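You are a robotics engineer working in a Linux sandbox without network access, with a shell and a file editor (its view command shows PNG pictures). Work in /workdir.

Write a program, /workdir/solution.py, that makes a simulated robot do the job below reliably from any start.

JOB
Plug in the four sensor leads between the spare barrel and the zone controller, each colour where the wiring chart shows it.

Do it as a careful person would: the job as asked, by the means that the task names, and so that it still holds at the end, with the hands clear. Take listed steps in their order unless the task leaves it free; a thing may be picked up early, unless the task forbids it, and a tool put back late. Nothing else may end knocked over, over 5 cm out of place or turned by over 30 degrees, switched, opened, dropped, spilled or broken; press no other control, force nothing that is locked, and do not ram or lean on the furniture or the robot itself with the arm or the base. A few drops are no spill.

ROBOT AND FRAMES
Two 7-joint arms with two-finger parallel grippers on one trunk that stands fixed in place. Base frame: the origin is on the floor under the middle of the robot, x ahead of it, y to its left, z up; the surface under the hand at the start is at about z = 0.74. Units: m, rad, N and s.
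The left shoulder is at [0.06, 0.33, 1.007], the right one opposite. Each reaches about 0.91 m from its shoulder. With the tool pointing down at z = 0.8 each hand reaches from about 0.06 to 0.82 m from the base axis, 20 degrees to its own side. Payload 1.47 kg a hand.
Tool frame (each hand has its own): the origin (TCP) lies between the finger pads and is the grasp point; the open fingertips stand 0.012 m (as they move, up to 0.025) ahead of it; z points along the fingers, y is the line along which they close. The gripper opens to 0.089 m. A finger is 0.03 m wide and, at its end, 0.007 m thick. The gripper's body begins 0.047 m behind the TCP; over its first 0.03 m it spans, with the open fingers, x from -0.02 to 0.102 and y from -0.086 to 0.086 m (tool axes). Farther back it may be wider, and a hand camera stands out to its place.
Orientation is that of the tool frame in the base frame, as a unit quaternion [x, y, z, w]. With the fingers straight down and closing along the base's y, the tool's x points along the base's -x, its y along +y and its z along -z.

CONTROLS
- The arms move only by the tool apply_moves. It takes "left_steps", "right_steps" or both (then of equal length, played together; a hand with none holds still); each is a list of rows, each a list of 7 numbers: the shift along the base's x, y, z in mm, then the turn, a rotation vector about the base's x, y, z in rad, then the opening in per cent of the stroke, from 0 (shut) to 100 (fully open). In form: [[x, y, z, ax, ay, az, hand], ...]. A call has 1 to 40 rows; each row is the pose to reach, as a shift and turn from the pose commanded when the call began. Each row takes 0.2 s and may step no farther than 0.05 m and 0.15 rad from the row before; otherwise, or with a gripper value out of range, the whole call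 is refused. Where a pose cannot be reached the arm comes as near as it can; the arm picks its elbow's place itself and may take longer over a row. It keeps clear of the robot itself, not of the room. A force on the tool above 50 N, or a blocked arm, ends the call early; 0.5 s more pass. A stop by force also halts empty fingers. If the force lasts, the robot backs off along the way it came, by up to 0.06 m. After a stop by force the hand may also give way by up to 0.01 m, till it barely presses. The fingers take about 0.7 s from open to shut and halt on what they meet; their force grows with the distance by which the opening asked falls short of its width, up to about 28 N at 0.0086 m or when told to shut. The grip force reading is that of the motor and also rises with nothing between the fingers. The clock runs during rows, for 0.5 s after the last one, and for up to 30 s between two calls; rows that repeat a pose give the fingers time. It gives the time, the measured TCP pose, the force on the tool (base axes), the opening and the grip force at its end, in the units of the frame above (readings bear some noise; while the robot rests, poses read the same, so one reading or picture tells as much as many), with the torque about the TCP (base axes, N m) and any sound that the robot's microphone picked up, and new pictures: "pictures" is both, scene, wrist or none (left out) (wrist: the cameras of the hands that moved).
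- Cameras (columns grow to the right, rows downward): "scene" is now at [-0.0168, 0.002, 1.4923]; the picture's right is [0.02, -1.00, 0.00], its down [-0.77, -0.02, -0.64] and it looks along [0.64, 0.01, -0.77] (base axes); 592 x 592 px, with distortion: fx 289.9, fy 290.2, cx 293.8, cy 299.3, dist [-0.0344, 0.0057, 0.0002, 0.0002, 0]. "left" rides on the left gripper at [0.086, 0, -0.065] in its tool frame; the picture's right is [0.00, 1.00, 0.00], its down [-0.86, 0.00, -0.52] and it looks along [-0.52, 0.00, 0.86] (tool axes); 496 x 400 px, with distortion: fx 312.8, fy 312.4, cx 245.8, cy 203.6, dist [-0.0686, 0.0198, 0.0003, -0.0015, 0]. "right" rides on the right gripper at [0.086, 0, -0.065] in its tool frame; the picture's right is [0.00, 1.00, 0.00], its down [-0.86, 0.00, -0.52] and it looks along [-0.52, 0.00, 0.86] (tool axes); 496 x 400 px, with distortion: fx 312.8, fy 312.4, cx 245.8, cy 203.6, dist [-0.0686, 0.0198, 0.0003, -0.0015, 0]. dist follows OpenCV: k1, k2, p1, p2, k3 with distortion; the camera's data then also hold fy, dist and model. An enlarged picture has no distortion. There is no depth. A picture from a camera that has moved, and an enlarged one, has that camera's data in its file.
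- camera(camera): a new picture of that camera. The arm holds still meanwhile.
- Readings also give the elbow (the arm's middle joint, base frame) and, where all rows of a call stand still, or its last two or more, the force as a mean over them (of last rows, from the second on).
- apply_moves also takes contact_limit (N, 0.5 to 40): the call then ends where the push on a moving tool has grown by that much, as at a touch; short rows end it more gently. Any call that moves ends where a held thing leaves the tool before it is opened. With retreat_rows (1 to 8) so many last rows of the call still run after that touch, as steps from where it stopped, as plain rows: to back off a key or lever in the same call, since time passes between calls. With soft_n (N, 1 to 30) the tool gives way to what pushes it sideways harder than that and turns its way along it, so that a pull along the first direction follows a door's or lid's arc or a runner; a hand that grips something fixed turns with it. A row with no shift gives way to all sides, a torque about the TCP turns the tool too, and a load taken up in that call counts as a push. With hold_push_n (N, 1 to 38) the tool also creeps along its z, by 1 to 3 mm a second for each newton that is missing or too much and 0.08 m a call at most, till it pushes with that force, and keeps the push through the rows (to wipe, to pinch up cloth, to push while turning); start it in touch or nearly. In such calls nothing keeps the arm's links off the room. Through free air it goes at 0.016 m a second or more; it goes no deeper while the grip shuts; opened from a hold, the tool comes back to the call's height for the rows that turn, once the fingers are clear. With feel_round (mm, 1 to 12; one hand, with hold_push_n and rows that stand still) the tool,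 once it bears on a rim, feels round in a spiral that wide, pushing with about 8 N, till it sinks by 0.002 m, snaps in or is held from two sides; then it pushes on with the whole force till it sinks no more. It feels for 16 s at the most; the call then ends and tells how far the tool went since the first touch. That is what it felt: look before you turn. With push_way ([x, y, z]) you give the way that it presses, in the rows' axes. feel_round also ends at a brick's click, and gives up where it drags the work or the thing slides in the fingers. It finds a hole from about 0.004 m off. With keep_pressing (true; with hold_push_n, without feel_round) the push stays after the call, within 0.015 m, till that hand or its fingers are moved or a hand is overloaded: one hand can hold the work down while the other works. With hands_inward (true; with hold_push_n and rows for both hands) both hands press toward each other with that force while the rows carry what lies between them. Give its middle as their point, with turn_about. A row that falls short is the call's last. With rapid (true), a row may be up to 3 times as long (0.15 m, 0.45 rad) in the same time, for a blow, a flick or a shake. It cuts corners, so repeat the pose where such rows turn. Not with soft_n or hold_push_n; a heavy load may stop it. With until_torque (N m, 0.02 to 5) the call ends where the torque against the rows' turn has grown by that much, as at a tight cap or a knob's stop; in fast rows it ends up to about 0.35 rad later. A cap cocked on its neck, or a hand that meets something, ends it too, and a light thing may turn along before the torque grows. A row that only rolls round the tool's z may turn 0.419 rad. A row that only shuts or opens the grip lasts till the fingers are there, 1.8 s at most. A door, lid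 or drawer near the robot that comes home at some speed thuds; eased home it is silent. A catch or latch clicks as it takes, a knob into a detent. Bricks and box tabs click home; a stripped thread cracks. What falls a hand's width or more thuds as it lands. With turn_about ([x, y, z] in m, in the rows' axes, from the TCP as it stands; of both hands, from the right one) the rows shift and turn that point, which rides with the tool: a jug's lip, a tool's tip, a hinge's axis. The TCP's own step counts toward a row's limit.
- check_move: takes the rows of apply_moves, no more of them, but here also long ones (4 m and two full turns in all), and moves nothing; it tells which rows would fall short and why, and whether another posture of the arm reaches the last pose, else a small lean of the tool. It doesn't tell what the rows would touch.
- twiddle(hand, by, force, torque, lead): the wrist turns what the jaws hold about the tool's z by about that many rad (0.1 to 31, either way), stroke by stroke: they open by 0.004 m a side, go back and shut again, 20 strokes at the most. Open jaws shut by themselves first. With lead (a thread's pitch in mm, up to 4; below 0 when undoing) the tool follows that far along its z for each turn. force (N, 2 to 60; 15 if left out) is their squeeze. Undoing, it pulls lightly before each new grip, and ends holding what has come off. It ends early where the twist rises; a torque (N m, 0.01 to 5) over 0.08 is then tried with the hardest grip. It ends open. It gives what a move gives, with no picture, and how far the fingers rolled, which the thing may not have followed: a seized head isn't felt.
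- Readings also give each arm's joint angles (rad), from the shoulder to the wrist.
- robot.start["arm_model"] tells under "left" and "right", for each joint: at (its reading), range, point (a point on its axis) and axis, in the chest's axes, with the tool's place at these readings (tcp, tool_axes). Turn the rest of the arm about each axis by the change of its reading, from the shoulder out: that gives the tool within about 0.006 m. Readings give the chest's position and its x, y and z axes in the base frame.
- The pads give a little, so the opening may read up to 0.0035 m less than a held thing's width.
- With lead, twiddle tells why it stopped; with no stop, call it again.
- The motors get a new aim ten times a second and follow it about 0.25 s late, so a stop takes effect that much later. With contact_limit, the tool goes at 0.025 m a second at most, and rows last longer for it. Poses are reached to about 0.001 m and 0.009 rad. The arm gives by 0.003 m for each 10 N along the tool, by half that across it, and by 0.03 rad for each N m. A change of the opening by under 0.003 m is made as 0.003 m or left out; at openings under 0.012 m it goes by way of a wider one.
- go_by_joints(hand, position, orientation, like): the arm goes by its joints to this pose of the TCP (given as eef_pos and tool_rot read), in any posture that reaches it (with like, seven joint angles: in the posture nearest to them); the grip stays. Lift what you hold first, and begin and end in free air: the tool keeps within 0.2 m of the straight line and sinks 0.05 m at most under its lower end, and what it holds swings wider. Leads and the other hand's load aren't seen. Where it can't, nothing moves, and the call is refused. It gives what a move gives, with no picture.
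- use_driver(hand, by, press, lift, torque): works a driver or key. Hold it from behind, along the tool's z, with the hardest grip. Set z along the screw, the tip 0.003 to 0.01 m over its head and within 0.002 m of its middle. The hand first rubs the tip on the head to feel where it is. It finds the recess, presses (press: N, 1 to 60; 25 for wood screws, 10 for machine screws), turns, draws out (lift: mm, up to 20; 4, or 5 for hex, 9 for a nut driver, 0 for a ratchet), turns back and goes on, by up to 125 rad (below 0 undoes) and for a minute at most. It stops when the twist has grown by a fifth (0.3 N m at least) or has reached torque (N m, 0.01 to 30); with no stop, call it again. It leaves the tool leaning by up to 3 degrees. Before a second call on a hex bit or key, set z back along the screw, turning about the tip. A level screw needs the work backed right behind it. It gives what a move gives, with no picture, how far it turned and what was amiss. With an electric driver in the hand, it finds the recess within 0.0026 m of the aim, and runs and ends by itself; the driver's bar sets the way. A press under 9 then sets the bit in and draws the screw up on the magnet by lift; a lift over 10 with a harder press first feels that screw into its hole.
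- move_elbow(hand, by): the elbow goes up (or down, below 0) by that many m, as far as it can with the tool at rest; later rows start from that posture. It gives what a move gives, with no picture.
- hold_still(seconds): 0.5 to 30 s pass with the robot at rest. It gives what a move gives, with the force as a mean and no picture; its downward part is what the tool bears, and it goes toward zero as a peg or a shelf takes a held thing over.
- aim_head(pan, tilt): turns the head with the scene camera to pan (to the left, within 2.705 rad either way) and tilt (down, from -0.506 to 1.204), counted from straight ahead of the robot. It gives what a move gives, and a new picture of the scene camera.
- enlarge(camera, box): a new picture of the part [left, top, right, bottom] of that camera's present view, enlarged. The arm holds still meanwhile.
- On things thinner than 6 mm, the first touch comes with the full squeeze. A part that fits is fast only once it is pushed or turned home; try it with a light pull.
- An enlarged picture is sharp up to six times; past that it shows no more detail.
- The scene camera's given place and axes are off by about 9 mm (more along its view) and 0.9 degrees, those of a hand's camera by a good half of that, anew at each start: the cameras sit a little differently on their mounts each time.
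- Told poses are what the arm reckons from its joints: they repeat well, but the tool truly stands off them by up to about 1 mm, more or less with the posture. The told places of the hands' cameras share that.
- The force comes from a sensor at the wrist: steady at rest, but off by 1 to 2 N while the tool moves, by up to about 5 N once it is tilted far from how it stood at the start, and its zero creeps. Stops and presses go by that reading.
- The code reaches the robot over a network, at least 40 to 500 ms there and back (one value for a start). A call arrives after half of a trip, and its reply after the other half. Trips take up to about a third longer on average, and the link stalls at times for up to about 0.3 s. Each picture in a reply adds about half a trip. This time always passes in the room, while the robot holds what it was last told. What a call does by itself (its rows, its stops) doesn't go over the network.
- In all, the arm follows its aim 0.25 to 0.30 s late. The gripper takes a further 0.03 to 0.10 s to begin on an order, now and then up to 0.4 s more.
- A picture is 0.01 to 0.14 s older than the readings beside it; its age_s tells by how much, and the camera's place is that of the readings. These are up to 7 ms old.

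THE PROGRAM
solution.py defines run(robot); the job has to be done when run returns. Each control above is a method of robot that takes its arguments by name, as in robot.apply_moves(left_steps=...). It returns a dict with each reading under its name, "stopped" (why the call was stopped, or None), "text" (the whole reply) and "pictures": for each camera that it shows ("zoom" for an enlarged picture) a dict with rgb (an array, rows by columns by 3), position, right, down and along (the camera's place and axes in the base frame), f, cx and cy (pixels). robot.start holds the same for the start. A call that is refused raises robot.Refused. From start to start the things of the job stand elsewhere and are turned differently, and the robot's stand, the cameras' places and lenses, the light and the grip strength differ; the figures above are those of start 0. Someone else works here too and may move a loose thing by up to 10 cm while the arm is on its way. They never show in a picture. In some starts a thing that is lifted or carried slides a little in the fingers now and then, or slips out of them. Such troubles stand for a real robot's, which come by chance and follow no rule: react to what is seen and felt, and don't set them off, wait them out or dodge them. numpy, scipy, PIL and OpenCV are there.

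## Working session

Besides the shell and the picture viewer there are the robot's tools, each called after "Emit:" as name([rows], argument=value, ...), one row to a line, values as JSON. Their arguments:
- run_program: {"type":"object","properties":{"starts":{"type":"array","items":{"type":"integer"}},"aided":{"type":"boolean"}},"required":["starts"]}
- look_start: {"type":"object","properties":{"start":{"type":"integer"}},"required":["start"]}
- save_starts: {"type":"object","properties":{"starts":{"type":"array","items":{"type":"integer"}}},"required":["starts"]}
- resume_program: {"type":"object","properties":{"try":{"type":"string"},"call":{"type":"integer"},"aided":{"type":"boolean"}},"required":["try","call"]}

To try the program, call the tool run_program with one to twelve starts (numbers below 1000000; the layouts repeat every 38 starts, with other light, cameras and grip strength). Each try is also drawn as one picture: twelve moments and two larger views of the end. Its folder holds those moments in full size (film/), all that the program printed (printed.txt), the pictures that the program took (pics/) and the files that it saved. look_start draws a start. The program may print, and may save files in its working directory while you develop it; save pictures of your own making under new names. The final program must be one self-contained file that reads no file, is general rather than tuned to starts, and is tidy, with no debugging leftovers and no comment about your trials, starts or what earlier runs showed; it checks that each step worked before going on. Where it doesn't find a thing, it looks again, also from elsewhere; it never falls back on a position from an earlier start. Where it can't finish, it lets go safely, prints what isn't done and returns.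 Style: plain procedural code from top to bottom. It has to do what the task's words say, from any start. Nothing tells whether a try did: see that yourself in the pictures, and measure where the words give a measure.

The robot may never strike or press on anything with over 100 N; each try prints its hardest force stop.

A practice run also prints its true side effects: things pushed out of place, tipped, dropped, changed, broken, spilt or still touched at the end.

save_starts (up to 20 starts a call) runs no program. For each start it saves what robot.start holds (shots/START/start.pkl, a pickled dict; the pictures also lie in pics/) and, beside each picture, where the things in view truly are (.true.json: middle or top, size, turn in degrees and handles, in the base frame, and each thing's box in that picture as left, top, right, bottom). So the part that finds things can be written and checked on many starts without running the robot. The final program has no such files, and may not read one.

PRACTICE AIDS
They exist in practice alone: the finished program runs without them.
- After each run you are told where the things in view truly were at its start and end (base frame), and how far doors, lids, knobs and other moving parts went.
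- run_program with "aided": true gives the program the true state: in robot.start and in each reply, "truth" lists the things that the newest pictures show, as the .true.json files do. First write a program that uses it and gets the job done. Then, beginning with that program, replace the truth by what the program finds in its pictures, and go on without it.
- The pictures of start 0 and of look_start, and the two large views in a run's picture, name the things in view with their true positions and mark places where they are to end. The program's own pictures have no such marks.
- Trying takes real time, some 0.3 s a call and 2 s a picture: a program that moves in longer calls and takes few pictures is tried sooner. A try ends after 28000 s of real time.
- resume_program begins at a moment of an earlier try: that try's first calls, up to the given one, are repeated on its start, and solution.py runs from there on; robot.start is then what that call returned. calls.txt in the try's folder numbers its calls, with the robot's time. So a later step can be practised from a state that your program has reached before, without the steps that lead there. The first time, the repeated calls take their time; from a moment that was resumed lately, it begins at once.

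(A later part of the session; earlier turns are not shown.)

View /workdir/tmp/v3333.png

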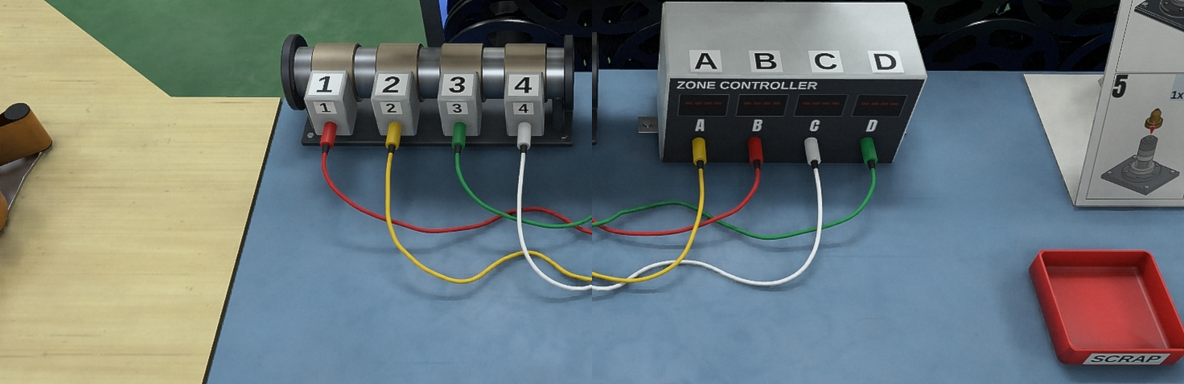

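```bash
cd /workdir; sha1sum solution.py; wc -l solution.py; sed -n 1,420p solution.py
```

```text
6f6d17dea09917f0b9e49298fcaf4f88cb5659c2  solution.py
1242 solution.py
"""Plugs the four sensor leads in between the spare barrel and the zone controller, as the wiring chart shows.

The robot finds the sockets and reads the chart. Then, step by step, it maps the bench and does the best next thing:
it takes a lead's plugs, one in each hand, and presses them in, or it first lays a lead so that its plugs can be taken.
A plug counts as plugged in when it was heard to snap in, or held against a pull, and is seen in its socket.
"""
import collections
import itertools

import cv2
import numpy as np
from scipy import ndimage
from scipy.optimize import least_squares, linear_sum_assignment
from scipy.sparse.csgraph import dijkstra
from scipy.spatial.transform import Rotation

BENCH_Z = 0.740
PLUG_Z = BENCH_Z + 0.0065          # axis of a plug that lies on the bench
CABLE_Z = BENCH_Z + 0.0025         # and of a cable


# ---------------------------------------------------------------- geometry and pictures

def unit(angle):
    """Level unit vector for a heading in degrees."""
    return np.array([np.cos(np.radians(angle)), np.sin(np.radians(angle)), 0.0])


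def wrap(angle):
    return (angle + 180.0) % 360.0 - 180.0


def place(points, poses):
    """Points of a thing (n, 3) at each of its poses (..., [x, y, heading]) in the base frame."""
    poses = np.asarray(poses, float)[..., None, :]
    cos, sin = np.cos(np.radians(poses[..., 2])), np.sin(np.radians(poses[..., 2]))
    x, y, z = np.asarray(points, float).T
    return np.stack([poses[..., 0] + cos * x - sin * y, poses[..., 1] + sin * x + cos * y, z + 0 * cos], -1)


def grid(centre, spans, steps):
    """All combinations of values within spans of centre."""
    axes = [c + s * np.arange(-round(w / s), round(w / s) + 1) for c, w, s in zip(centre, spans, steps)]
    return np.stack(np.meshgrid(*axes, indexing="ij"), -1).reshape(-1, len(axes))


def axes_of(view):
    return np.array([view["right"], view["down"], view["along"]], float)


def project(view, points):
    """Pixels (column, row) of points in a picture."""
    local = (np.asarray(points) - view["position"]) @ axes_of(view).T
    depth = np.maximum(local[..., 2], 1e-3)
    x, y = local[..., 0] / depth, local[..., 1] / depth
    if view.get("dist") is not None:
        k1, k2, p1, p2, k3 = view["dist"]
        r = x * x + y * y
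        gain = 1 + r * (k1 + r * (k2 + r * k3))
        x, y = x * gain + 2 * p1 * x * y + p2 * (r + 2 * x * x), y * gain + p1 * (r + 2 * y * y) + 2 * p2 * x * y
    return np.stack([view["cx"] + view["f"] * x, view["cy"] + view.get("fy", view["f"]) * y], -1)


def sample(image, pixels):
    """Values of a one-channel image at pixels (..., [column, row])."""
    return ndimage.map_coordinates(image, [pixels[..., 1], pixels[..., 0]], order=1, mode="nearest")


def blur(image, sigma):
    return cv2.GaussianBlur(image.astype(np.float32), (0, 0), sigma)


def correlation(values, pattern):
    values = values - values.mean(-1, keepdims=True)
    pattern = pattern - pattern.mean()
    return values @ pattern / (np.linalg.norm(values, axis=-1) * np.linalg.norm(pattern) + 1e-9)


# ---------------------------------------------------------------- barrel, controller and chart
# A fixture's frame: origin on the floor under the middle of its row of sockets, x into the sockets.

SOCKETS = {"barrel": "1234", "controller": "ABCD"}
PITCH = {"barrel": 0.066, "controller": 0.058}
SOCKET_Z = {"barrel": BENCH_Z + 0.062, "controller": BENCH_Z + 0.038}
HALF_WIDTH = {"barrel": 0.147, "controller": 0.123}
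FOOT = {"barrel": 0.026, "controller": 0.0}      # where it begins on the bench, behind the sockets
fixtures = {}    # pose [x, y, heading] of each, once found
station = {}     # the bench's front edge (x) and left end (y), and the wiring that the chart shows
COLOURS = ("red", "yellow", "green", "white")


def socket_points(fixture):
    return np.array([[0.0, (1.5 - k) * PITCH[fixture], SOCKET_Z[fixture]] for k in range(4)])


def fixture_pattern(fixture):
    """Points on the fixture's front and top, and about how bright each is."""
    points, shades = [], []
    for y in np.arange(-HALF_WIDTH[fixture] + 0.003, HALF_WIDTH[fixture], 0.006):
        side = min(abs(y - socket_points(fixture)[:, 1]))
        if fixture == "controller":
            spots = [(0, z, 0.0 if side < 0.024 and 0.074 < z < 0.102 else 0.15) for z in np.arange(0.004, 0.112, 0.008)]
            spots += [(x, 0.125, 1.0 if side < 0.017 and 0.01 < x < 0.038 else 0.8) for x in np.arange(0.004, 0.06, 0.008)]
            spots += [(-0.005, 0.0, 0.3), (-0.012, 0.0, 0.3)]
        else:
            spots = [(0, z, 0.65 if side < 0.02 else 0.2) for z in np.arange(0.05, 0.1, 0.008)]
            spots += [(x, 0.102, 0.65 if side < 0.006 else 0.95) for x in np.arange(0.004, 0.033, 0.008) if side < 0.02]
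            spots += [(0.07, 0.105, 0.1 if abs(y) > 0.132 else 0.55), (0.055, 0.1, 0.1 if abs(y) > 0.132 else 0.55)]
            spots += [(0.02, 0.0, 0.3), (0.012, 0.0, 0.3)]
        points += [[x, y, BENCH_Z + z] for x, z, _ in spots]
        shades += [shade for _, _, shade in spots]
    return np.array(points), np.array(shades)


def find_fixture(view, fixture):
    """Rough pose of a fixture in the head camera's picture, and how well it matches."""
    points, shades = fixture_pattern(fixture)
    grey = blur(view["rgb"].min(2), view["f"] * 0.003)
    pose = [0.58, 0.0, 0.0]
    for spans, steps in (((0.22, 0.45, 0), (0.006, 0.006, 1)), ((0.012, 0.012, 12), (0.002, 0.002, 2))):
        poses = grid(pose, spans, steps)
        scores = np.concatenate([correlation(sample(grey, project(view, place(points, part))), shades)
                                 for part in np.array_split(poses, 40)])
        pose = poses[scores.argmax()]
    return pose, scores.max()


def find_sockets(view, fixture, pose):
    """Exact pose of a fixture from its four holes in a hand camera's picture, and how well they match."""
    radii = np.repeat([0.0009, 0.0023, 0.004, 0.0058], 8)
    turn = np.arange(32) * np.pi / 4 + np.repeat(np.arange(4), 8) * np.pi / 8
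    rings = np.stack([0 * radii, radii * np.cos(turn), radii * np.sin(turn)], -1)
    shades = np.repeat([0.3, 1.0, 0.0, 0.0] if fixture == "controller" else [0.0, 0.4, 1.0, 1.0], 8)
    points = (socket_points(fixture)[:, None] + rings).reshape(-1, 3)
    grey, best = blur(view["rgb"].mean(2), 0.6), np.r_[pose, 0.0]
    for spans, steps in (((0.045, 0.04, 4, 0), (0.0015, 0.001, 1, 1)), ((0.004, 0.001, 1, 0.003), (0.0005, 0.0005, 0.25, 0.0005))):
        poses = grid(best, spans, steps)
        scores = np.concatenate([
            correlation(sample(grey, project(view, place(points, part[:, :3]) + part[:, None, 3:] * [0, 0, 1])).reshape(-1, 4, 32),
                        shades).mean(1) for part in np.array_split(poses, 40)])
        best = poses[scores.argmax()]
    return best[:3], scores.max()


def find_edge(view, pose):
    """Where the bench's top ends in front of the controller."""
    x, y = np.meshgrid(np.arange(pose[0] - 0.42, pose[0] - 0.2, 0.002), pose[1] + np.linspace(-0.15, 0.4, 56), indexing="ij")
    light = np.log(sample(blur(view["rgb"][..., 2], 0.7), project(view, np.stack([x, y, BENCH_Z + 0 * x], -1))) + 20)
    shade = np.percentile(light, 70, axis=1)
    like_top = shade > np.median(shade[-30:]) - 0.25
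    return x[np.flatnonzero(np.r_[True, ~like_top[1:-30]]).max(), 0]


def blueness(rgb):
    return np.log((rgb[..., 2] + 4.0) / (rgb[..., 0] + 4.0))


def find_end(view, pose):
    """Where the blue bench ends, left of the barrel, and the table beside it begins."""
    x, y = np.meshgrid(pose[0] - np.linspace(0.1, 0.28, 30), pose[1] + np.arange(0.0, 0.5, 0.002))
    blue = np.median(sample(blueness(view["rgb"]), project(view, np.stack([x, y, BENCH_Z + 0 * x], -1))), 1)
    return y[np.cumsum(blue - np.median(blue[:50]) + 0.2).argmax(), 0]


def glyph_shape(mask):
    x, y, width, height = cv2.boundingRect(mask)
    return blur(cv2.resize(mask[y:y + height, x:x + width].astype(np.float32), (16, 24), interpolation=cv2.INTER_AREA), 1.0).ravel()


def read_glyphs(masks, names):
    """Which of the names each glyph shows; every name occurs once."""
    match = [[correlation(glyph_shape(mask), glyph_shape(cv2.putText(
        np.zeros((140, 140), np.uint8), name, (20, 110), cv2.FONT_HERSHEY_SIMPLEX, 4, 1, 18))) for name in names] for mask in masks]
    rows, columns = linear_sum_assignment(match, maximize=True)
    return columns, np.array(match)[rows, columns].min()


def read_chart(view, middle):
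    """For each colour the socket (0 to 3) on the barrel and on the controller; None if the chart isn't legible."""
    z, y = np.meshgrid(np.arange(0.25, -0.25, -0.001), np.arange(0.35, -0.35, -0.001), indexing="ij")
    pixels = project(view, middle + np.stack([0 * y, y, z], -1)).astype(np.float32)
    sheet = cv2.remap(view["rgb"], pixels, None, cv2.INTER_LINEAR).astype(np.float32)
    light = blur(sheet.max(2), 0.8)
    paper = cv2.morphologyEx(light, cv2.MORPH_CLOSE, np.ones((25, 25)))
    ink = cv2.morphologyEx(np.uint8((light < 0.5 * paper) & (paper > 0.55 * np.percentile(light, 90))), cv2.MORPH_OPEN, np.ones((3, 3)))
    count, labels, boxes, centres = cv2.connectedComponentsWithStats(ink)
    glyphs = []
    for k in range(1, count):
        left, top, width, height = boxes[k, :4]
        around = np.s_[max(top - 5, 0):top + height + 5, max(left - 9, 0):left + width + 9]
        beside = labels[around] != k
        if (22 < height < 48 and 5 < width < height and ink[around][beside].mean() < 0.03
                and np.percentile(light[around][beside], 30) > 0.6 * paper[around].max()):
            glyphs.append(k)
    columns = [sorted((j for j in glyphs if abs(centres[j, 0] - centres[k, 0]) < 20), key=lambda j: centres[j, 1]) for k in glyphs]
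    columns = sorted({tuple(column) for column in columns if len(column) == 4}, key=lambda column: centres[column[0], 0])
    if len(columns) != 2:
        return None
    (digits, digit_match), (letters, letter_match) = [
        read_glyphs([np.uint8(labels == k) for k in column], names) for column, names in zip(columns, SOCKETS.values())]
    bars = []
    for start, end in zip(centres[list(columns[0])], centres[list(columns[1])]):
        line = np.linspace(start, end, 41)[8:-8]
        strips = np.log(np.array([[np.median(sample(sheet[..., c], line + [0, dz])) for c in range(3)] for dz in range(-6, 7)]) + 6)
        strips = strips - np.log(np.median(sheet[light > 0.9 * np.percentile(light, 90)], 0) + 6)
        tints = -np.diff(strips)
        bars.append(tints[np.linalg.norm(tints, axis=1).argmax()])
    wanted = np.array([[1.4, 0.0], [0.2, 1.2], [-1.1, 0.5], [0.0, 0.0]])
    rows = linear_sum_assignment(np.linalg.norm(wanted[:, None] - np.array(bars), axis=2))[1]
    if min(digit_match, letter_match) < 0.3:
        return None
    return {colour: {"barrel": int(digits[row]), "controller": int(letters[row])} for colour, row in zip(COLOURS, rows)}


# ---------------------------------------------------------------- hand cameras

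# Edges of a wide open finger: from, to (mm, tool frame) and the way off the finger.
FINGER_EDGES = [((14.9, 52.0, -3.0), (14.9, 51.9, 10.0), (0, 1, 0)), ((14.9, 47.4, 11.9), (14.9, 50.4, 11.9), (0, 0, 1)),
                ((11.0, 44.1, 10.9), (-11.0, 44.2, 10.9), (0, -1, 0)), ((-15.5, 44.9, 7.0), (-15.5, 44.9, -16.0), (0, -1, 0))]


def corrected(view, error):
    """The picture with its camera shifted and turned by a mounting error, given in the camera's axes."""
    axes = axes_of(view)
    right, down, along = Rotation.from_rotvec(error[3:]).as_matrix() @ axes
    return dict(view, position=view["position"] + error[:3] @ axes, right=right, down=down, along=along)


def fit_mount(view):
    """A hand camera's mounting error from a picture of its open fingers (camera's place in the tool frame).
    Also gives how clearly the fingers stand out."""
    rows = [np.array([a + share * (b - a), b - a, off]) * [1, side, 1] / 1000
            for a, b, off in np.array(FINGER_EDGES) for side in (1, -1) for share in np.linspace(0, 1, 8)]
    points, along, off = np.moveaxis(np.array(rows), 1, 0)
    pixels = project(view, points)
    across = (project(view, points + 0.1 * along) - pixels)[:, ::-1] * [1, -1]
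    across *= np.sign(np.sum(across * (project(view, points + off) - pixels), 1))[:, None]
    across /= np.linalg.norm(across, axis=1, keepdims=True)
    grey, shift, roll = blur(view["rgb"].max(2), 0.8), np.zeros(3), 0.0
    for span, step, rolls, gap in ((0.018, 0.001, [0], 3), (0.003, 0.0005, range(-4, 5), 2), (0.0008, 0.0002, (-0.5, 0, 0.5), 1.2)):
        shifts, best = grid(shift, (span,) * 3, (step,) * 3), (-np.inf,)
        for angle in roll + 0.004 * np.array(rolls):
            pixels = project(corrected(view, np.array([0, 0, 0, 0, 0, angle])), points - shifts[:, None])
            inside = sample(grey, pixels - gap * across)
            rise = sample(grey, pixels + gap * across) - inside
            contrast = (rise / (abs(rise) + 60)).mean(1)
            if contrast.max() > best[0]:
                best = contrast.max(), shifts[contrast.argmax()], angle
        clearness, shift, roll = best
    return np.r_[axes_of(view) @ shift, 0, 0, roll], clearness


# ---------------------------------------------------------------- leads on the bench
# A plug's frame: origin in the middle of its coloured body, x toward the pin.

HUES = {"red": (8, 30, 0.25, 0.8), "yellow": (76, 24, 0.45, 1.0), "green": (140, 35, 0.2, 0.6)}
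PALE = ("yellow", "white")         # these don't stand out on the wooden table beside the bench
CELL = 0.001


def patch(xs, ys):
    """Points at plug height, given in millimetres."""
    return np.array([[x / 1000, y / 1000, PLUG_Z] for x in xs for y in ys])


def colour_layers(tint, contrast):
    """How much each cell looks like each lead, from its log colour against the whole bench and against the bench around it."""
    a, b = tint[..., 0] - tint[..., 1], tint[..., 1] - tint[..., 2]
    strength, hue = np.hypot(a, b), np.degrees(np.arctan2(b, a))
    layers = {name: np.clip((strength - low) / (high - low), 0, 1) * (abs(wrap(hue - middle)) < width)
              for name, (middle, width, low, high) in HUES.items()}
    pale = np.minimum((contrast[..., 0] - 0.14) / 0.24, (0.92 * contrast[..., 0] - contrast[..., 2] - 0.04) / 0.07)
    layers["white"] = np.clip(pale, 0, 1) * np.clip((0.7 - strength) / 0.15, 0, 1) * (b > -0.05)
    return {name: ndimage.grey_opening(layer.astype(np.float32), (2, 2)) for name, layer in layers.items()}


def disc(diameter):
    return cv2.getStructuringElement(cv2.MORPH_ELLIPSE, (diameter, diameter))


def in_frame(points, pose):
    """Level coordinates of points as seen from a pose: ahead, and to the left."""
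    offset = np.asarray(points)[..., :2] - pose[:2]
    return offset @ unit(pose[2])[:2], offset @ unit(pose[2] + 90)[:2]


def with_taken(bench):
    """The map with a layer for where anything lies."""
    return dict(bench, taken=np.float32(np.any([bench["other"]] + [bench[colour] > 0.4 for colour in COLOURS], 0)))


def bench_colour(view):
    """The colour that the bench has in this picture, where it is the bluest large thing."""
    rgb = blur(view["rgb"], 2.0)
    lit = rgb[rgb[..., 2] > 45]
    return np.median(lit[blueness(lit) > np.percentile(blueness(lit), 95) - 0.2], 0)


def bench_map(views, low, high, height=PLUG_Z):
    """The bench between two corners as seen from straight above, with one layer for each lead."""
    x, y = np.meshgrid(np.arange(low[0], high[0], CELL), np.arange(low[1], high[1], CELL), indexing="ij")
    points = np.stack([x, y, np.full_like(x, height)], -1)
    tint, margin, lit = np.zeros(points.shape, np.float32), np.zeros(x.shape), np.zeros(x.shape, bool)
    for view in views:
        pixels = project(view, points).astype(np.float32)
        inside = np.minimum(pixels, np.array(view["rgb"].shape[1::-1]) - 1 - pixels).min(-1)
        rgb = cv2.remap(blur(view["rgb"], 0.6), pixels, None, cv2.INTER_LINEAR)
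        best = inside > margin
        tint[best] = np.log((rgb[best] + 6) / (bench_colour(view) + 6))
        margin[best], lit[best] = inside[best], rgb[best][:, 2] > 41
    unseen = margin <= 0
    behind_shoulders = np.hypot(x - 0.1, abs(y) - 0.51) < 0.125
    hidden = unseen | behind_shoulders | (x < station["edge"] - 0.008)
    for fixture, pose in fixtures.items():
        ahead, left = in_frame(points, pose)
        hidden |= (ahead > FOOT[fixture] - 0.006) & (abs(left) < HALF_WIDTH[fixture] + 0.018)
    tint[hidden] = 0
    around = cv2.medianBlur(np.clip(128 + 60 * tint, 0, 255).astype(np.uint8), 49)
    contrast = np.where(hidden[..., None], 0, tint - (around.astype(np.float32) - 128) / 60)
    layers = colour_layers(tint, contrast)
    blue = lit & (tint[..., 2] - tint[..., :2].max(-1) > -0.17)
    foreign = ~blue & ~hidden & (x > station["edge"] + 0.006)
    other = cv2.dilate(cv2.morphologyEx(np.uint8(foreign | unseen), cv2.MORPH_OPEN, disc(41)) & foreign, disc(5)) > 0
    layers["white"][cv2.dilate(np.uint8(other), disc(31)) > 0] = 0
    layers["yellow"][y > station["end"] - 0.01] = 0
    other &= y < station["end"] - 0.02
    for layer in layers.values():
        bulky = cv2.dilate(cv2.morphologyEx(np.uint8((layer > 0.3) | unseen), cv2.MORPH_OPEN, disc(37)), disc(15)) > 0
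        layer[bulky] = 0
    return with_taken({"low": np.array(low[:2]), "points": points, "other": other, "tint": tint,
                       "dark": np.clip((-contrast.max(-1) - 0.2) / 0.5, 0, 1), **layers})


def cells(bench, points):
    """Where points lie in a map, as (column, row)."""
    return ((np.asarray(points)[..., :2] - bench["low"]) / CELL)[..., ::-1]


def layer_at(bench, layer, points, poses):
    """Mean of a map's layer over a patch of points, for each of the patch's poses."""
    return sample(layer, cells(bench, place(points, poses))).mean(-1)


def find_plugs(bench, colour):
    """Plugs of one colour in a map, the clearest first: each as [x, y, heading]."""
    body, dark, thick = blur(bench[colour], 1.5), blur(bench["dark"], 1.0), blur(bench[colour], 3.5)
    cord = cv2.dilate(body, disc(9))
    parts = ((body, patch(range(-12, 13, 3), (-4.5, 0, 4.5)), 1.0),
             (body, patch(range(-12, 13, 4), (-10, 10)), -0.5),
             (body, patch((-18, 18), (-5, -3, 3, 5)), -0.4),
             (dark, patch((-22, -20, -18), (0,)), 0.5),
             (cord, patch((-38, -34), (0,)), 0.08),
             (cord, patch((34, 38), (0,)), -0.08))
    found = []
    while thick.max() > 0.72 and len(found) < 12:
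        row, column = np.unravel_index(thick.argmax(), thick.shape)
        cv2.circle(thick, (int(column), int(row)), 9, 0, -1)
        pose = [*bench["points"][row, column, :2], 0.0]
        for spans, steps in (((0.009, 0.009, 180), (0.003, 0.003, 12)), ((0.003, 0.003, 12), (0.001, 0.001, 3)),
                             ((0.001, 0.001, 3), (0.0005, 0.0005, 1))):
            poses = grid(pose, spans, steps)
            scores = sum(weight * layer_at(bench, layer, points, poses) for layer, points, weight in parts)
            pose = poses[scores.argmax()]
        found.append((scores.max(), pose))
    plugs = []
    for score, pose in sorted(found, key=lambda item: -item[0]):
        if score > 0.8 and all(np.linalg.norm(pose[:2] - other[:2]) > 0.012 for other in plugs):
            plugs.append(pose)
    return np.array(plugs).reshape(-1, 3)


def find_cable(bench, colour):
    """Poses along the middle of a lead's cable, every few millimetres; each heads one way or the other along it.
    Short bits, such as bright pins, are left out."""
    soft = blur(bench[colour], 2.0)
    slope_x, slope_y = np.gradient(soft)
    across = 0.5 * np.arctan2(blur(2 * slope_x * slope_y, 5.0), blur(slope_x ** 2 - slope_y ** 2, 5.0))
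    seen = soft > 0.25
    poses = np.c_[bench["points"][seen][:, :2], np.degrees(across[seen]) + 90]
    middle, left, right, far = [layer_at(bench, soft, patch(xs, ys), poses) for xs, ys in (
        ((0,), (0,)), ((0,), (1,)), ((0,), (-1,)), ((-3, 3), (-6, 6)))]
    line = layer_at(bench, soft, patch(range(-9, 10, 3), (0,)), poses)
    poses = poses[(middle >= left) & (middle >= right) & (far < 0.4 * middle) & (line > 0.2)]
    poses = poses[np.unique(np.floor(poses[:, :2] / 0.004), axis=0, return_index=True)[1]]
    apart = np.linalg.norm(poses[:, None, :2] - poses[:, :2], axis=2)
    return poses[np.all([(abs(apart - length) < 0.007).sum(1) > 1 for length in (0.022, 0.054)], 0)]


def trace(cable, starts):
    """How far each pose of a cable is from the nearest of the starts, along the cable."""
    points = np.r_[starts[:, :2], cable[:, :2]]
    gaps = np.linalg.norm(points[:, None] - points, axis=2)
    return dijkstra(gaps + 4 * np.maximum(gaps - 0.016, 0) + 1e-6, indices=range(len(starts)), min_only=True)[len(starts):]


def crossings(bench, upper, lower):
    """In how many places the one lead lies on top of the other, which shows on both sides of it."""
    below = blur(bench[lower], 0.8)
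    found = (blur(bench[upper], 0.8) > 0.6) & (below < 0.25) & (cv2.dilate(below, disc(21)) > 0.5)
    poses = bench["points"][found][:, None] * [1, 1, 0] + grid((0, 0, 90), (0, 0, 90), (1, 1, 10))
    sides = [[layer_at(bench, below, patch(side * np.array(xs), (0,)), poses) for side in (1, -1)] for xs in ((5, 7, 9), (10, 13, 16))]
    broken = layer_at(bench, below, patch((0,), range(-6, 7)), poses) < 0.1
    found[found] = ((np.min(sides, 1).max(0) > 0.5) & broken).any(1)
    return cv2.connectedComponents(cv2.dilate(np.uint8(found), disc(9)))[0] - 1


# ---------------------------------------------------------------- moving and looking

FIXTURES = {"left": "barrel", "right": "controller"}     # which hand serves which
SIDE = {"left": 1.0, "right": -1.0}
PARKED = {hand: np.array([0.30, 0.46 * side, BENCH_Z + 0.31, 0.0, 6.0]) for hand, side in SIDE.items()}
PARKED_JOINTS = [0.72, -1.23, -0.66, 2.42, -0.67, 1.72, -2.86]     # the posture from which the wrist has its full turn
LOOKOUTS = ((0.0, 0.95), (0.2, 0.85), (-0.2, 0.85))      # pan and tilt of the head
arms = {}        # for each hand: the commanded pose [x, y, z, yaw, lean], rotation and grip, and its camera's error
head = {}        # the head camera's error, and a wide picture from where it now looks
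latest = {}      # the last readings
snaps = []       # times at which a plug was heard to snap in


def tool_rotation(yaw, lean):
```

```bash
cd /workdir; sed -n 421,830p solution.py
```

```text
    """Fingers down, camera behind as seen along yaw; lean tips the fingers forward (degrees)."""
    return Rotation.from_euler("ZY", [yaw, 180.0 - lean], degrees=True)


def measured_pose(hand):
    yaw, pitch, _ = (Rotation.from_quat(latest[hand + "_tool_rot"]) * tool_rotation(0, 0).inv()).as_euler("ZYX", degrees=True)
    return np.r_[latest[hand + "_eef_pos"], arms[hand]["pose"][3] + wrap(yaw - arms[hand]["pose"][3]), -pitch]


def take_readings(hand):
    """Goes on from where the hand is measured to be, as the robot does after a stop."""
    arms[hand].update(pose=measured_pose(hand), rotation=Rotation.from_quat(latest[hand + "_tool_rot"]))


def rows_along(hand, poses):
    arm = arms[hand]
    return [[*(1000 * (pose[:3] - arm["pose"][:3])).tolist(),
             *(tool_rotation(*pose[3:]) * arm["rotation"].inv()).as_rotvec().tolist(), float(arm["grip"])] for pose in poses]


def apply_moves(robot, **arguments):
    latest.update(robot.apply_moves(**arguments))
    if "snap" in latest["text"].partition("heard:")[2]:
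        snaps.append(latest["time"])


def move_hands(robot, goals, step=0.035, settle=0, pushing=False, **options):
    """Moves hands in straight lines to their goals, each [x, y, z, yaw, lean]. Tells whether the move ran to its end."""
    starts = np.array([arms[hand]["pose"] for hand in goals])
    ways = np.array(list(goals.values())) - starts
    count = int(max(np.linalg.norm(ways[:, :3], axis=1).max() / step, np.linalg.norm(ways[:, 3:], axis=1).max() / 6.0)) + 1
    shares = np.r_[np.linspace(0, 1, count + 1)[1:], np.ones(settle)]
    for part in np.array_split(shares, max(len(shares) // 40, int(abs(ways[:, 3]).max() // 160)) + 1):
        paths = {hand: start + np.outer(part, way) for hand, start, way in zip(goals, starts, ways)}
        apply_moves(robot, **{hand + "_steps": rows_along(hand, path) for hand, path in paths.items()}, **options)
        cut_short = bool(latest["stopped"]) or "out of reach" in latest["text"]
        for hand, path in paths.items():
            arms[hand].update(pose=path[-1], rotation=tool_rotation(*path[-1, 3:]))
            if cut_short or (not pushing and np.linalg.norm(latest[hand + "_eef_pos"] - path[-1, :3]) > 0.002):
                take_readings(hand)
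        if cut_short:
            return False
    return True


def move(robot, hand, position=None, yaw=None, lean=None, grip=None, **options):
    """Moves one hand; what isn't given stays."""
    arm = arms[hand]
    arm["grip"] = arm["grip"] if grip is None else grip
    goal = [old if new is None else new for old, new in zip((arm["pose"][:3], *arm["pose"][3:]), (position, yaw, lean))]
    return move_hands(robot, {hand: np.hstack(goal)}, **options)


def hand_view(robot, hand):
    return corrected(robot.camera(camera=hand)["pictures"][hand], arms[hand]["error"])


def way_between(start, goal):
    """The two legs from one pose to another. A long turn is over after the first, well away from the goal."""
    share = 1.0 if abs(goal[3] - start[3]) > 90 else 0.55
    return [start + [0.55, 0.55, 0.55, share, 1.0] * (goal - start), goal]


def rehearse(robot, legs):
    """Tells whether the arms can make these moves, each (hand, pose), one after the other. The hands' lean stays."""
    rows, changes = {hand + "_steps": [] for hand in SIDE}, {hand: np.zeros(5) for hand in SIDE}
    for moving, pose in legs:
        changes[moving] = pose - arms[moving]["pose"]
        for hand, change in changes.items():
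            rows[hand + "_steps"].append([*(1000 * change[:3]).tolist(), 0.0, 0.0, float(np.radians(change[3])), arms[hand]["grip"]])
    return "fall short" not in robot.check_move(**rows)["text"]


def park(robot, hands=tuple(SIDE)):
    """Takes the hands up and aside, out of the head camera's way, and brings the arms to their parked posture."""
    away = {hand: PARKED[hand] for hand in hands if np.linalg.norm(arms[hand]["pose"][:3] - PARKED[hand][:3]) > 0.005}
    if not away:
        return
    move_hands(robot, {hand: way_between(spot, arms[hand]["pose"])[0] for hand, spot in away.items()}, step=0.025)
    move_hands(robot, away)
    for hand, spot in away.items():
        off = abs(np.array(latest[hand + "_joint angles"]) - PARKED_JOINTS).max()
        if np.linalg.norm(arms[hand]["pose"][:3] - spot[:3]) > 0.005 or off > 0.3:
            move(robot, hand, [*arms[hand]["pose"][:2], spot[2]])
            try:
                latest.update(robot.go_by_joints(hand=hand, position=spot[:3].tolist(), like=PARKED_JOINTS,
                                                 orientation=tool_rotation(*spot[3:]).as_quat().tolist()))
            except robot.Refused:
                move_hands(robot, {hand: spot})
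            else:
                arms[hand]["pose"] = spot
                take_readings(hand)


def calibrate(robot, hand, position):
    """Finds how the hand's camera truly sits, from its open fingers against the bench."""
    move(robot, hand, position, yaw=0.0, lean=0.0, grip=100, settle=4)
    view = robot.camera(camera=hand)["pictures"][hand]
    to_tool = Rotation.from_quat(latest[hand + "_tool_rot"]).inv()
    right, down, along = to_tool.apply(axes_of(view))
    arms[hand]["error"], clearness = fit_mount(
        dict(view, position=to_tool.apply(view["position"] - latest[hand + "_eef_pos"]), right=right, down=down, along=along))
    return clearness


def head_zoom(robot, wide, points):
    """An enlarged picture of the head camera that takes in these points."""
    pixels = np.clip(project(wide, points), 0, np.array(wide["rgb"].shape[1::-1]) - 1)
    box = [int(v) for v in (*pixels.min(0), *pixels.max(0))]
    return corrected(robot.enlarge(camera="scene", box=box)["pictures"]["zoom"], head["error"])


def view_bench(robot):
    """Enlarged pictures of each hand's half of the bench, and the map that they make."""
    face = max(pose[0] for pose in fixtures.values())
    low, high = (station["edge"] - 0.03, fixtures["controller"][1] - 0.30), (face + 0.05, fixtures["barrel"][1] + 0.33)
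    middle = (low[1] + high[1]) / 2
    views = {hand: head_zoom(robot, head["wide"], [[x, y, z] for x, z in ((low[0], PLUG_Z), (high[0], PLUG_Z + 0.03)) for y in ys])
             for hand, ys in (("right", (low[1], middle + 0.01)), ("left", (middle - 0.01, high[1])))}
    return views, bench_map(views.values(), low, high)


def find_station(robot):
    """Finds the barrel and the controller, sets the cameras right and reads the chart. Tells whether all that worked."""
    for pan, tilt in LOOKOUTS:
        park(robot)
        wide = robot.aim_head(pan=pan, tilt=tilt)["pictures"]["scene"]
        rough = {fixture: find_fixture(wide, fixture) for fixture in SOCKETS}
        if min(match for _, match in rough.values()) < 0.6:
            continue
        fixtures.clear()
        for hand, fixture in FIXTURES.items():
            pose = rough[fixture][0]
            for ahead, left in ((-0.24, 0.0), (-0.20, -0.08 * SIDE[hand]), (-0.27, -0.04 * SIDE[hand])):
                if calibrate(robot, hand, place([[ahead, left, BENCH_Z + 0.09]], pose)[0]) > 0.35:
                    break
            for ahead, height in ((-0.107, 0.158), (-0.125, 0.15), (-0.09, 0.17)):
                move(robot, hand, place([[ahead, 0, BENCH_Z + height]], pose)[0], lean=20.0, settle=4)
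                exact, match = find_sockets(hand_view(robot, hand), fixture, pose)
                if match > 0.55:
                    fixtures[fixture] = exact
                    break
            park(robot)
        if len(fixtures) < 2:
            continue
        told, true = [np.array([[*poses[fixture][:2], BENCH_Z + 0.09] for fixture in SOCKETS])
                      for poses in ({name: pose for name, (pose, _) in rough.items()}, fixtures)]
        head["error"] = least_squares(lambda e: np.r_[(project(corrected(wide, e), true) - project(wide, told)).ravel(),
                                                      e / ([0.005] * 3 + [0.01] * 3)], np.zeros(6), x_scale=0.01).x
        head["wide"] = corrected(wide, head["error"])
        station.update(edge=find_edge(head["wide"], fixtures["controller"]), end=find_end(head["wide"], fixtures["barrel"]))
        chart = np.r_[true.mean(0)[:2], BENCH_Z + 0.24] + 0.19 * unit(fixtures["controller"][2])
        corners = chart + [[0, y, z] for y in (-0.28, 0.28) for z in (-0.2, 0.2)]
        station["wiring"] = read_chart(head_zoom(robot, head["wide"], corners), chart)
        if station["wiring"]:
            return True
    return False


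# ---------------------------------------------------------------- taking, laying down and plugging in
# A grasp is the pose [x, y, yaw] of the TCP, on a "plug" or on a "cable". Its yaw counts the wrist's full turns.

LEAN = {"plug": 6.0, "cable": 0.0}                             # keeps the gripper's body off the controller
GRIP_Z = {"plug": BENCH_Z + 0.027, "cable": BENCH_Z + 0.0255}  # fingertips just clear of the bench
WIDTHS = {"plug": (0.0105, 0.015), "cable": (0.0008, 0.006)}   # openings that mean it is held
BESIDE = {"plug": 13, "cable": 7}                              # from here to 20 mm aside the fingers need room
GRIP_BACK = 0.012                  # from the middle of a plug's body back to the TCP
CORD_BACK = 0.025                  # and back to where its cable begins
PIN_TIP = 0.039                    # from the TCP to the tip of the pin
HOVER_Z = BENCH_Z + 0.11
WAIT_Z = HOVER_Z + 0.05            # a hand at this height leaves room for the other one close beside it
GAP = 25                           # opening for taking and letting go, per cent
HAND_OUTLINE = np.array([[x, side * y, 0] for side in (1, -1) for x, y in
                         ((0.04, 0.018), (0.02, 0.062), (-0.03, 0.062), (-0.07, 0.05), (-0.11, 0.035))])
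plugged = set()                    # (colour, hand) for each plug that is home
setbacks = []                      # (hand, pose) for each grasp that led to nothing
tries = collections.Counter()      # for each lead, how often an action was done on it, or a hand took it first
landings = []                      # (colour, place) for each time that a lead was laid anew


def shifted(poses, ahead):
    """Poses moved along their headings."""
    turn = np.radians(poses[..., 2])
    return poses + np.stack([ahead * np.cos(turn), ahead * np.sin(turn), 0 * turn], -1)


def bearing(start, end):
    return np.degrees(np.arctan2(end[..., 1] - start[..., 1], end[..., 0] - start[..., 0]))


def distance(start, end):
    return np.linalg.norm(end[..., :2] - start[..., :2], axis=-1)


def seated_pose(colour, hand):
    """Pose of a lead's plug when it is home in the fixture that this hand serves."""
    fixture = FIXTURES[hand]
    pose = fixtures[fixture]
    return shifted(np.r_[place(socket_points(fixture), pose)[station["wiring"][colour][fixture], :2], pose[2]], -0.013)


def loose_ends(colour):
    return [hand for hand in SIDE if (colour, hand) not in plugged]


def loose_plugs(bench, colour):
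    """A lead's plugs in the map, without those in their sockets, which show behind their true places."""
    plugs = find_plugs(bench, colour)
    for hand in set(SIDE) - set(loose_ends(colour)):
        plugs = plugs[distance(shifted(seated_pose(colour, hand), 0.035), plugs) > 0.03]
    return plugs


def shoulder(hand):
    return np.array([0.06, 0.33 * SIDE[hand]])


def wrist_cost(hand, poses):
    """Nothing where the wrist turns freely to each pose's yaw, a little where the elbow has to help, else infinite.
    Far over on the other hand's side the elbow can't help."""
    turn = abs(poses[..., 2] - bearing(shoulder(hand), poses) - 172.0 * SIDE[hand])
    return np.where(turn < np.where(poses[..., 1] * SIDE[hand] > -0.06, 196, 176), 0.003 * np.maximum(turn - 175, 0), np.inf)


def reach_left(hand, poses, height=HOVER_Z):
    """How far each pose is from the ends of the arm's reach."""
    farthest = np.sqrt(0.737 ** 2 - (height - 0.713) ** 2) - 0.045
    return np.minimum(farthest - distance(shoulder(hand), shifted(poses, -0.02)), distance(shoulder(hand), poses) - 0.2)


def leeway(hand, poses):
    """How far the hand, down at the bench at each pose, stays from the fixtures, the trunk, the ends of its reach
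    and the things that stand on the bench's right part."""
    least = np.min([reach_left(hand, poses), poses[..., 0] - 0.187, poses[..., 1] - fixtures["controller"][1] + 0.255], 0)
    for fixture, pose in fixtures.items():
        ahead, left = in_frame(place(HAND_OUTLINE, poses), pose)
        least = np.minimum(least, np.maximum(-0.003 - ahead, abs(left) - HALF_WIDTH[fixture] - 0.04).min(-1))
    return least


def off_line(points, start, end):
    """How far points are from the line between start and end, as seen from above."""
    way = end[..., :2] - start[..., :2]
    share = np.sum((points[..., :2] - start[..., :2]) * way, -1) / np.sum(way * way, -1)
    return distance(points, start[..., :2] + np.clip(share, 0, 1)[..., None] * way)


def room_to_spare(waiter, spots, worker, start, goal):
    """For each spot where one hand may wait, by how much it clears the other hand and arm on their way from start to goal.
    The waiting hand is the higher one, so its forearm needs less room."""
    via = way_between(start, goal)[0]
    spots, path = spots[:, None], np.r_[np.linspace(start, via, 5)[:-1], np.linspace(via, goal, 4)][:, [0, 1, 3]]
    gaps = [off_line(shifted(one, -back), other, shifted(other, -0.08)) - 0.12
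            for one, other in ((spots, path), (path, spots)) for back in (0.0, 0.08)]
    return np.min(gaps + [off_line(spots, path, shoulder(worker)) - 0.145, off_line(path, spots, shoulder(waiter)) - 0.10], (0, 2))


def above(grasp, part):
    """Pose of the hand when it hovers over a grasp."""
    return np.array([*grasp[:2], HOVER_Z, grasp[2], LEAN[part]])


def waiting_spot(first, grasp, second, start, goal, spare=0.0):
    """Where the first hand best waits with the plug taken at grasp while the second goes for the other plug: (cost, pose).
    Going sideways, and back by as much as the lift shortens the lead, drags the other plug least."""
    spots = grid(grasp, (0.225, 0.225, 0), (0.015, 0.015, 1))
    ahead, left = in_frame(spots, grasp)
    able = ((reach_left(first, spots, WAIT_Z) > 0.0) & (room_to_spare(first, spots, second, start, goal) > spare)
            & (distance(spots, goal) < 0.36)
            & (spots[:, 0] > max(station["edge"], 0.2)) & (spots[:, 0] < fixtures["controller"][0] - 0.04))
    cost = np.where(able, wrist_cost(first, spots) + 0.3 * abs(left) + abs(ahead + 0.025)
                    + 2 * np.maximum(left * np.sign(in_frame(goal, grasp)[1]), 0), np.inf)
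    return cost.min(), spots[cost.argmin()]


def hindrance(bench, hand, part, poses, spare=0.0):
    """A cost for each grasp: the share of the fingers' room that is taken; infinite where the hand doesn't fit."""
    aside = np.linspace(BESIDE[part], 20, 5)
    taken = layer_at(bench, bench["taken"], patch(range(-18, 19, 3), np.r_[aside, -aside]), poses)
    return np.where(leeway(hand, poses) > spare, taken, np.inf)


def astride(cable):
    """Grasps along a cable, each set so that the fingers straddle the whole stretch between them, even in a bend."""
    near = np.float32(distance(cable[:, None], cable) < 0.016)
    inward = near @ cable[:, :2] / near.sum(1, keepdims=True) - cable[:, :2]
    across = shifted(cable * [0, 0, 1] + [0, 0, 90], 1.0)[:, :2]
    return np.c_[cable[:, :2] + 1.3 * np.sum(inward * across, 1, keepdims=True) * across, cable[:, 2]]


def holds(hand, part):
    return arms[hand]["grip"] == 0 and WIDTHS[part][0] < latest[hand + "_opening"] < WIDTHS[part][1]


def carry(robot, hand, position, yaw=None):
    """A move that ends if the hand meets something or the lead catches."""
    return move(robot, hand, position, yaw, step=0.02, contact_limit=6)


def carry_plugs(robot, goals):
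    return move_hands(robot, goals, step=0.02, contact_limit=6) and all(holds(hand, "plug") for hand in goals)


def lower(robot, hand, spot, height, within=0.003):
    """Brings the fingers gently down to the bench. Tells whether they got there."""
    if carry(robot, hand, [*spot[:2], height + 0.016]):
        move(robot, hand, [*spot[:2], height], step=0.002, settle=1, contact_limit=3)
    return latest[hand + "_eef_pos"][2] < height + within


def let_go(robot, hand):
    """Opens the fingers a little and lifts the hand straight off."""
    move(robot, hand, grip=GAP)
    move(robot, hand, [*arms[hand]["pose"][:2], max(HOVER_Z, arms[hand]["pose"][2] + 0.04)], step=0.015)


def make_room(robot, hand, goal):
    """If the other hand holds a plug, takes it up and aside so that this hand can go to a pose and down from there.
    Tells whether there is room."""
    other = next(other for other in SIDE if other != hand)
    if not holds(other, "plug"):
        return True
    start, now = arms[hand]["pose"], arms[other]["pose"]
    legs = [(hand, pose) for pose in (*way_between(start, goal), goal - [0, 0, HOVER_Z - GRIP_Z["plug"], 0, 0])]
    if now[2] > WAIT_Z - 0.01 and room_to_spare(other, now[None, [0, 1, 3]], hand, start, goal)[0] > -0.015 and rehearse(robot, legs):
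        return True
    for spare in (0.0, 0.02, 0.045, 0.07):
        cost, spot = waiting_spot(other, arms[other]["taken_at"], hand, start, goal, spare)
        pose = np.r_[spot[:2], WAIT_Z, now[3:]]
        if cost < np.inf and rehearse(robot, [(other, pose + np.r_[0.012 * unit(bearing(pose, goal)), 0, 0])] + legs):
            return carry_plugs(robot, {other: pose})
    return False


def hover(robot, hand, part, grasp):
    """Brings the hand over a grasp, with the fingers a little open. Tells whether it got there."""
    start, goal = arms[hand]["pose"], above(grasp, part)
    arms[hand]["grip"] = GAP
    via, _ = way_between(start, goal)
    return (make_room(robot, hand, goal) and (distance(start, goal) < 0.1 or move_hands(robot, {hand: via}))
            and move_hands(robot, {hand: goal}, step=0.02, settle=3))


def look_closely(robot, hand, colour, part, grasp):
    """Hovers over a grasp and finds it anew with the hand's camera. Gives the grasp as seen, or None.
    A plug is sought farther afield if the other hand has lifted its mate, which may have dragged it along."""
    within, turned = (0.1, 100) if any(holds(other, "plug") for other in SIDE) else (0.03, 45)
    for _ in range(5):
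        if not hover(robot, hand, part, grasp):
            return None
        view, low, high = hand_view(robot, hand), grasp[:2] - within - 0.06, grasp[:2] + within + 0.06
        if part == "plug":
            bench = bench_map([view], low, high)
            seen = shifted(find_plugs(bench, colour), -GRIP_BACK)
        else:
            bench = bench_map([view], low, high, CABLE_Z)
            seen = astride(find_cable(bench, colour))
            seen = np.r_[seen, seen + [0, 0, 180]]
        off, turn = distance(grasp, seen), wrap(seen[:, 2] - grasp[2])
        seen[:, 2] = grasp[2] + turn
        taken = hindrance(bench, hand, part, seen)
        able = (off < within) & (abs(turn) < turned) & (taken < 0.15)
        if not able.any():
            return None
        best = np.where(able, off + abs(turn) / 2000 + 0.5 * taken, np.inf).argmin()
        grasp = seen[best]
        if off[best] < 0.012 and abs(turn[best]) < 12:
            return grasp if move(robot, hand, [*grasp[:2], HOVER_Z], grasp[2]) else None
    return None


def take(robot, hand, colour, part, grasp):
    """Grips a lead's plug or cable and lifts it a little. Tells whether that worked."""
    seen = look_closely(robot, hand, colour, part, grasp)
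    if seen is not None:
        if lower(robot, hand, seen, GRIP_Z[part]):
            move(robot, hand, grip=0)
            arms[hand].update(taken_at=seen, above_plug=latest[hand + "_eef_pos"][2] - PLUG_Z)
            if holds(hand, part) and carry(robot, hand, [*seen[:2], HOVER_Z]) and holds(hand, part):
                return True
            lower(robot, hand, seen, GRIP_Z[part] + 0.003)
        let_go(robot, hand)
    setbacks.append((hand, grasp))
    return False


def lay_down(robot, hand, part, spot):
    """Lays what the hand holds on the bench, at a pose or as near to it as the hand gets."""
    if holds(hand, part):
        if not (carry(robot, hand, [*arms[hand]["pose"][:2], max(HOVER_Z, arms[hand]["pose"][2])])
                and carry(robot, hand, [*spot[:2], HOVER_Z], spot[2])):
            spot = arms[hand]["pose"]
        lower(robot, hand, spot, GRIP_Z[part] + 0.003)
    let_go(robot, hand)


def on_edge(bench, colour, hand):
    """Whether a plug of the held lead may lie on or over the bench's front edge, where it would pull the lead off.
    One that isn't seen may be under the hand."""
    plugs, cable, pose = loose_plugs(bench, colour), find_cable(bench, colour), arms[hand]["pose"]
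    if np.sum(plugs[:, 0] > station["edge"] + 0.03) >= len(loose_ends(colour)):
        return False
    parts = np.r_[plugs, cable]
    return pose[0] < station["edge"] + 0.1 or np.any((parts[:, 0] < station["edge"] + 0.03) & (distance(pose, parts) > 0.14))


def hoist(robot, hand, lift, front):
    """Lifts the held lead. If it catches under another one, draws it out low to the front first. Tells whether it came free."""
    carry(robot, hand, lift)
    if latest["stopped"]:
```

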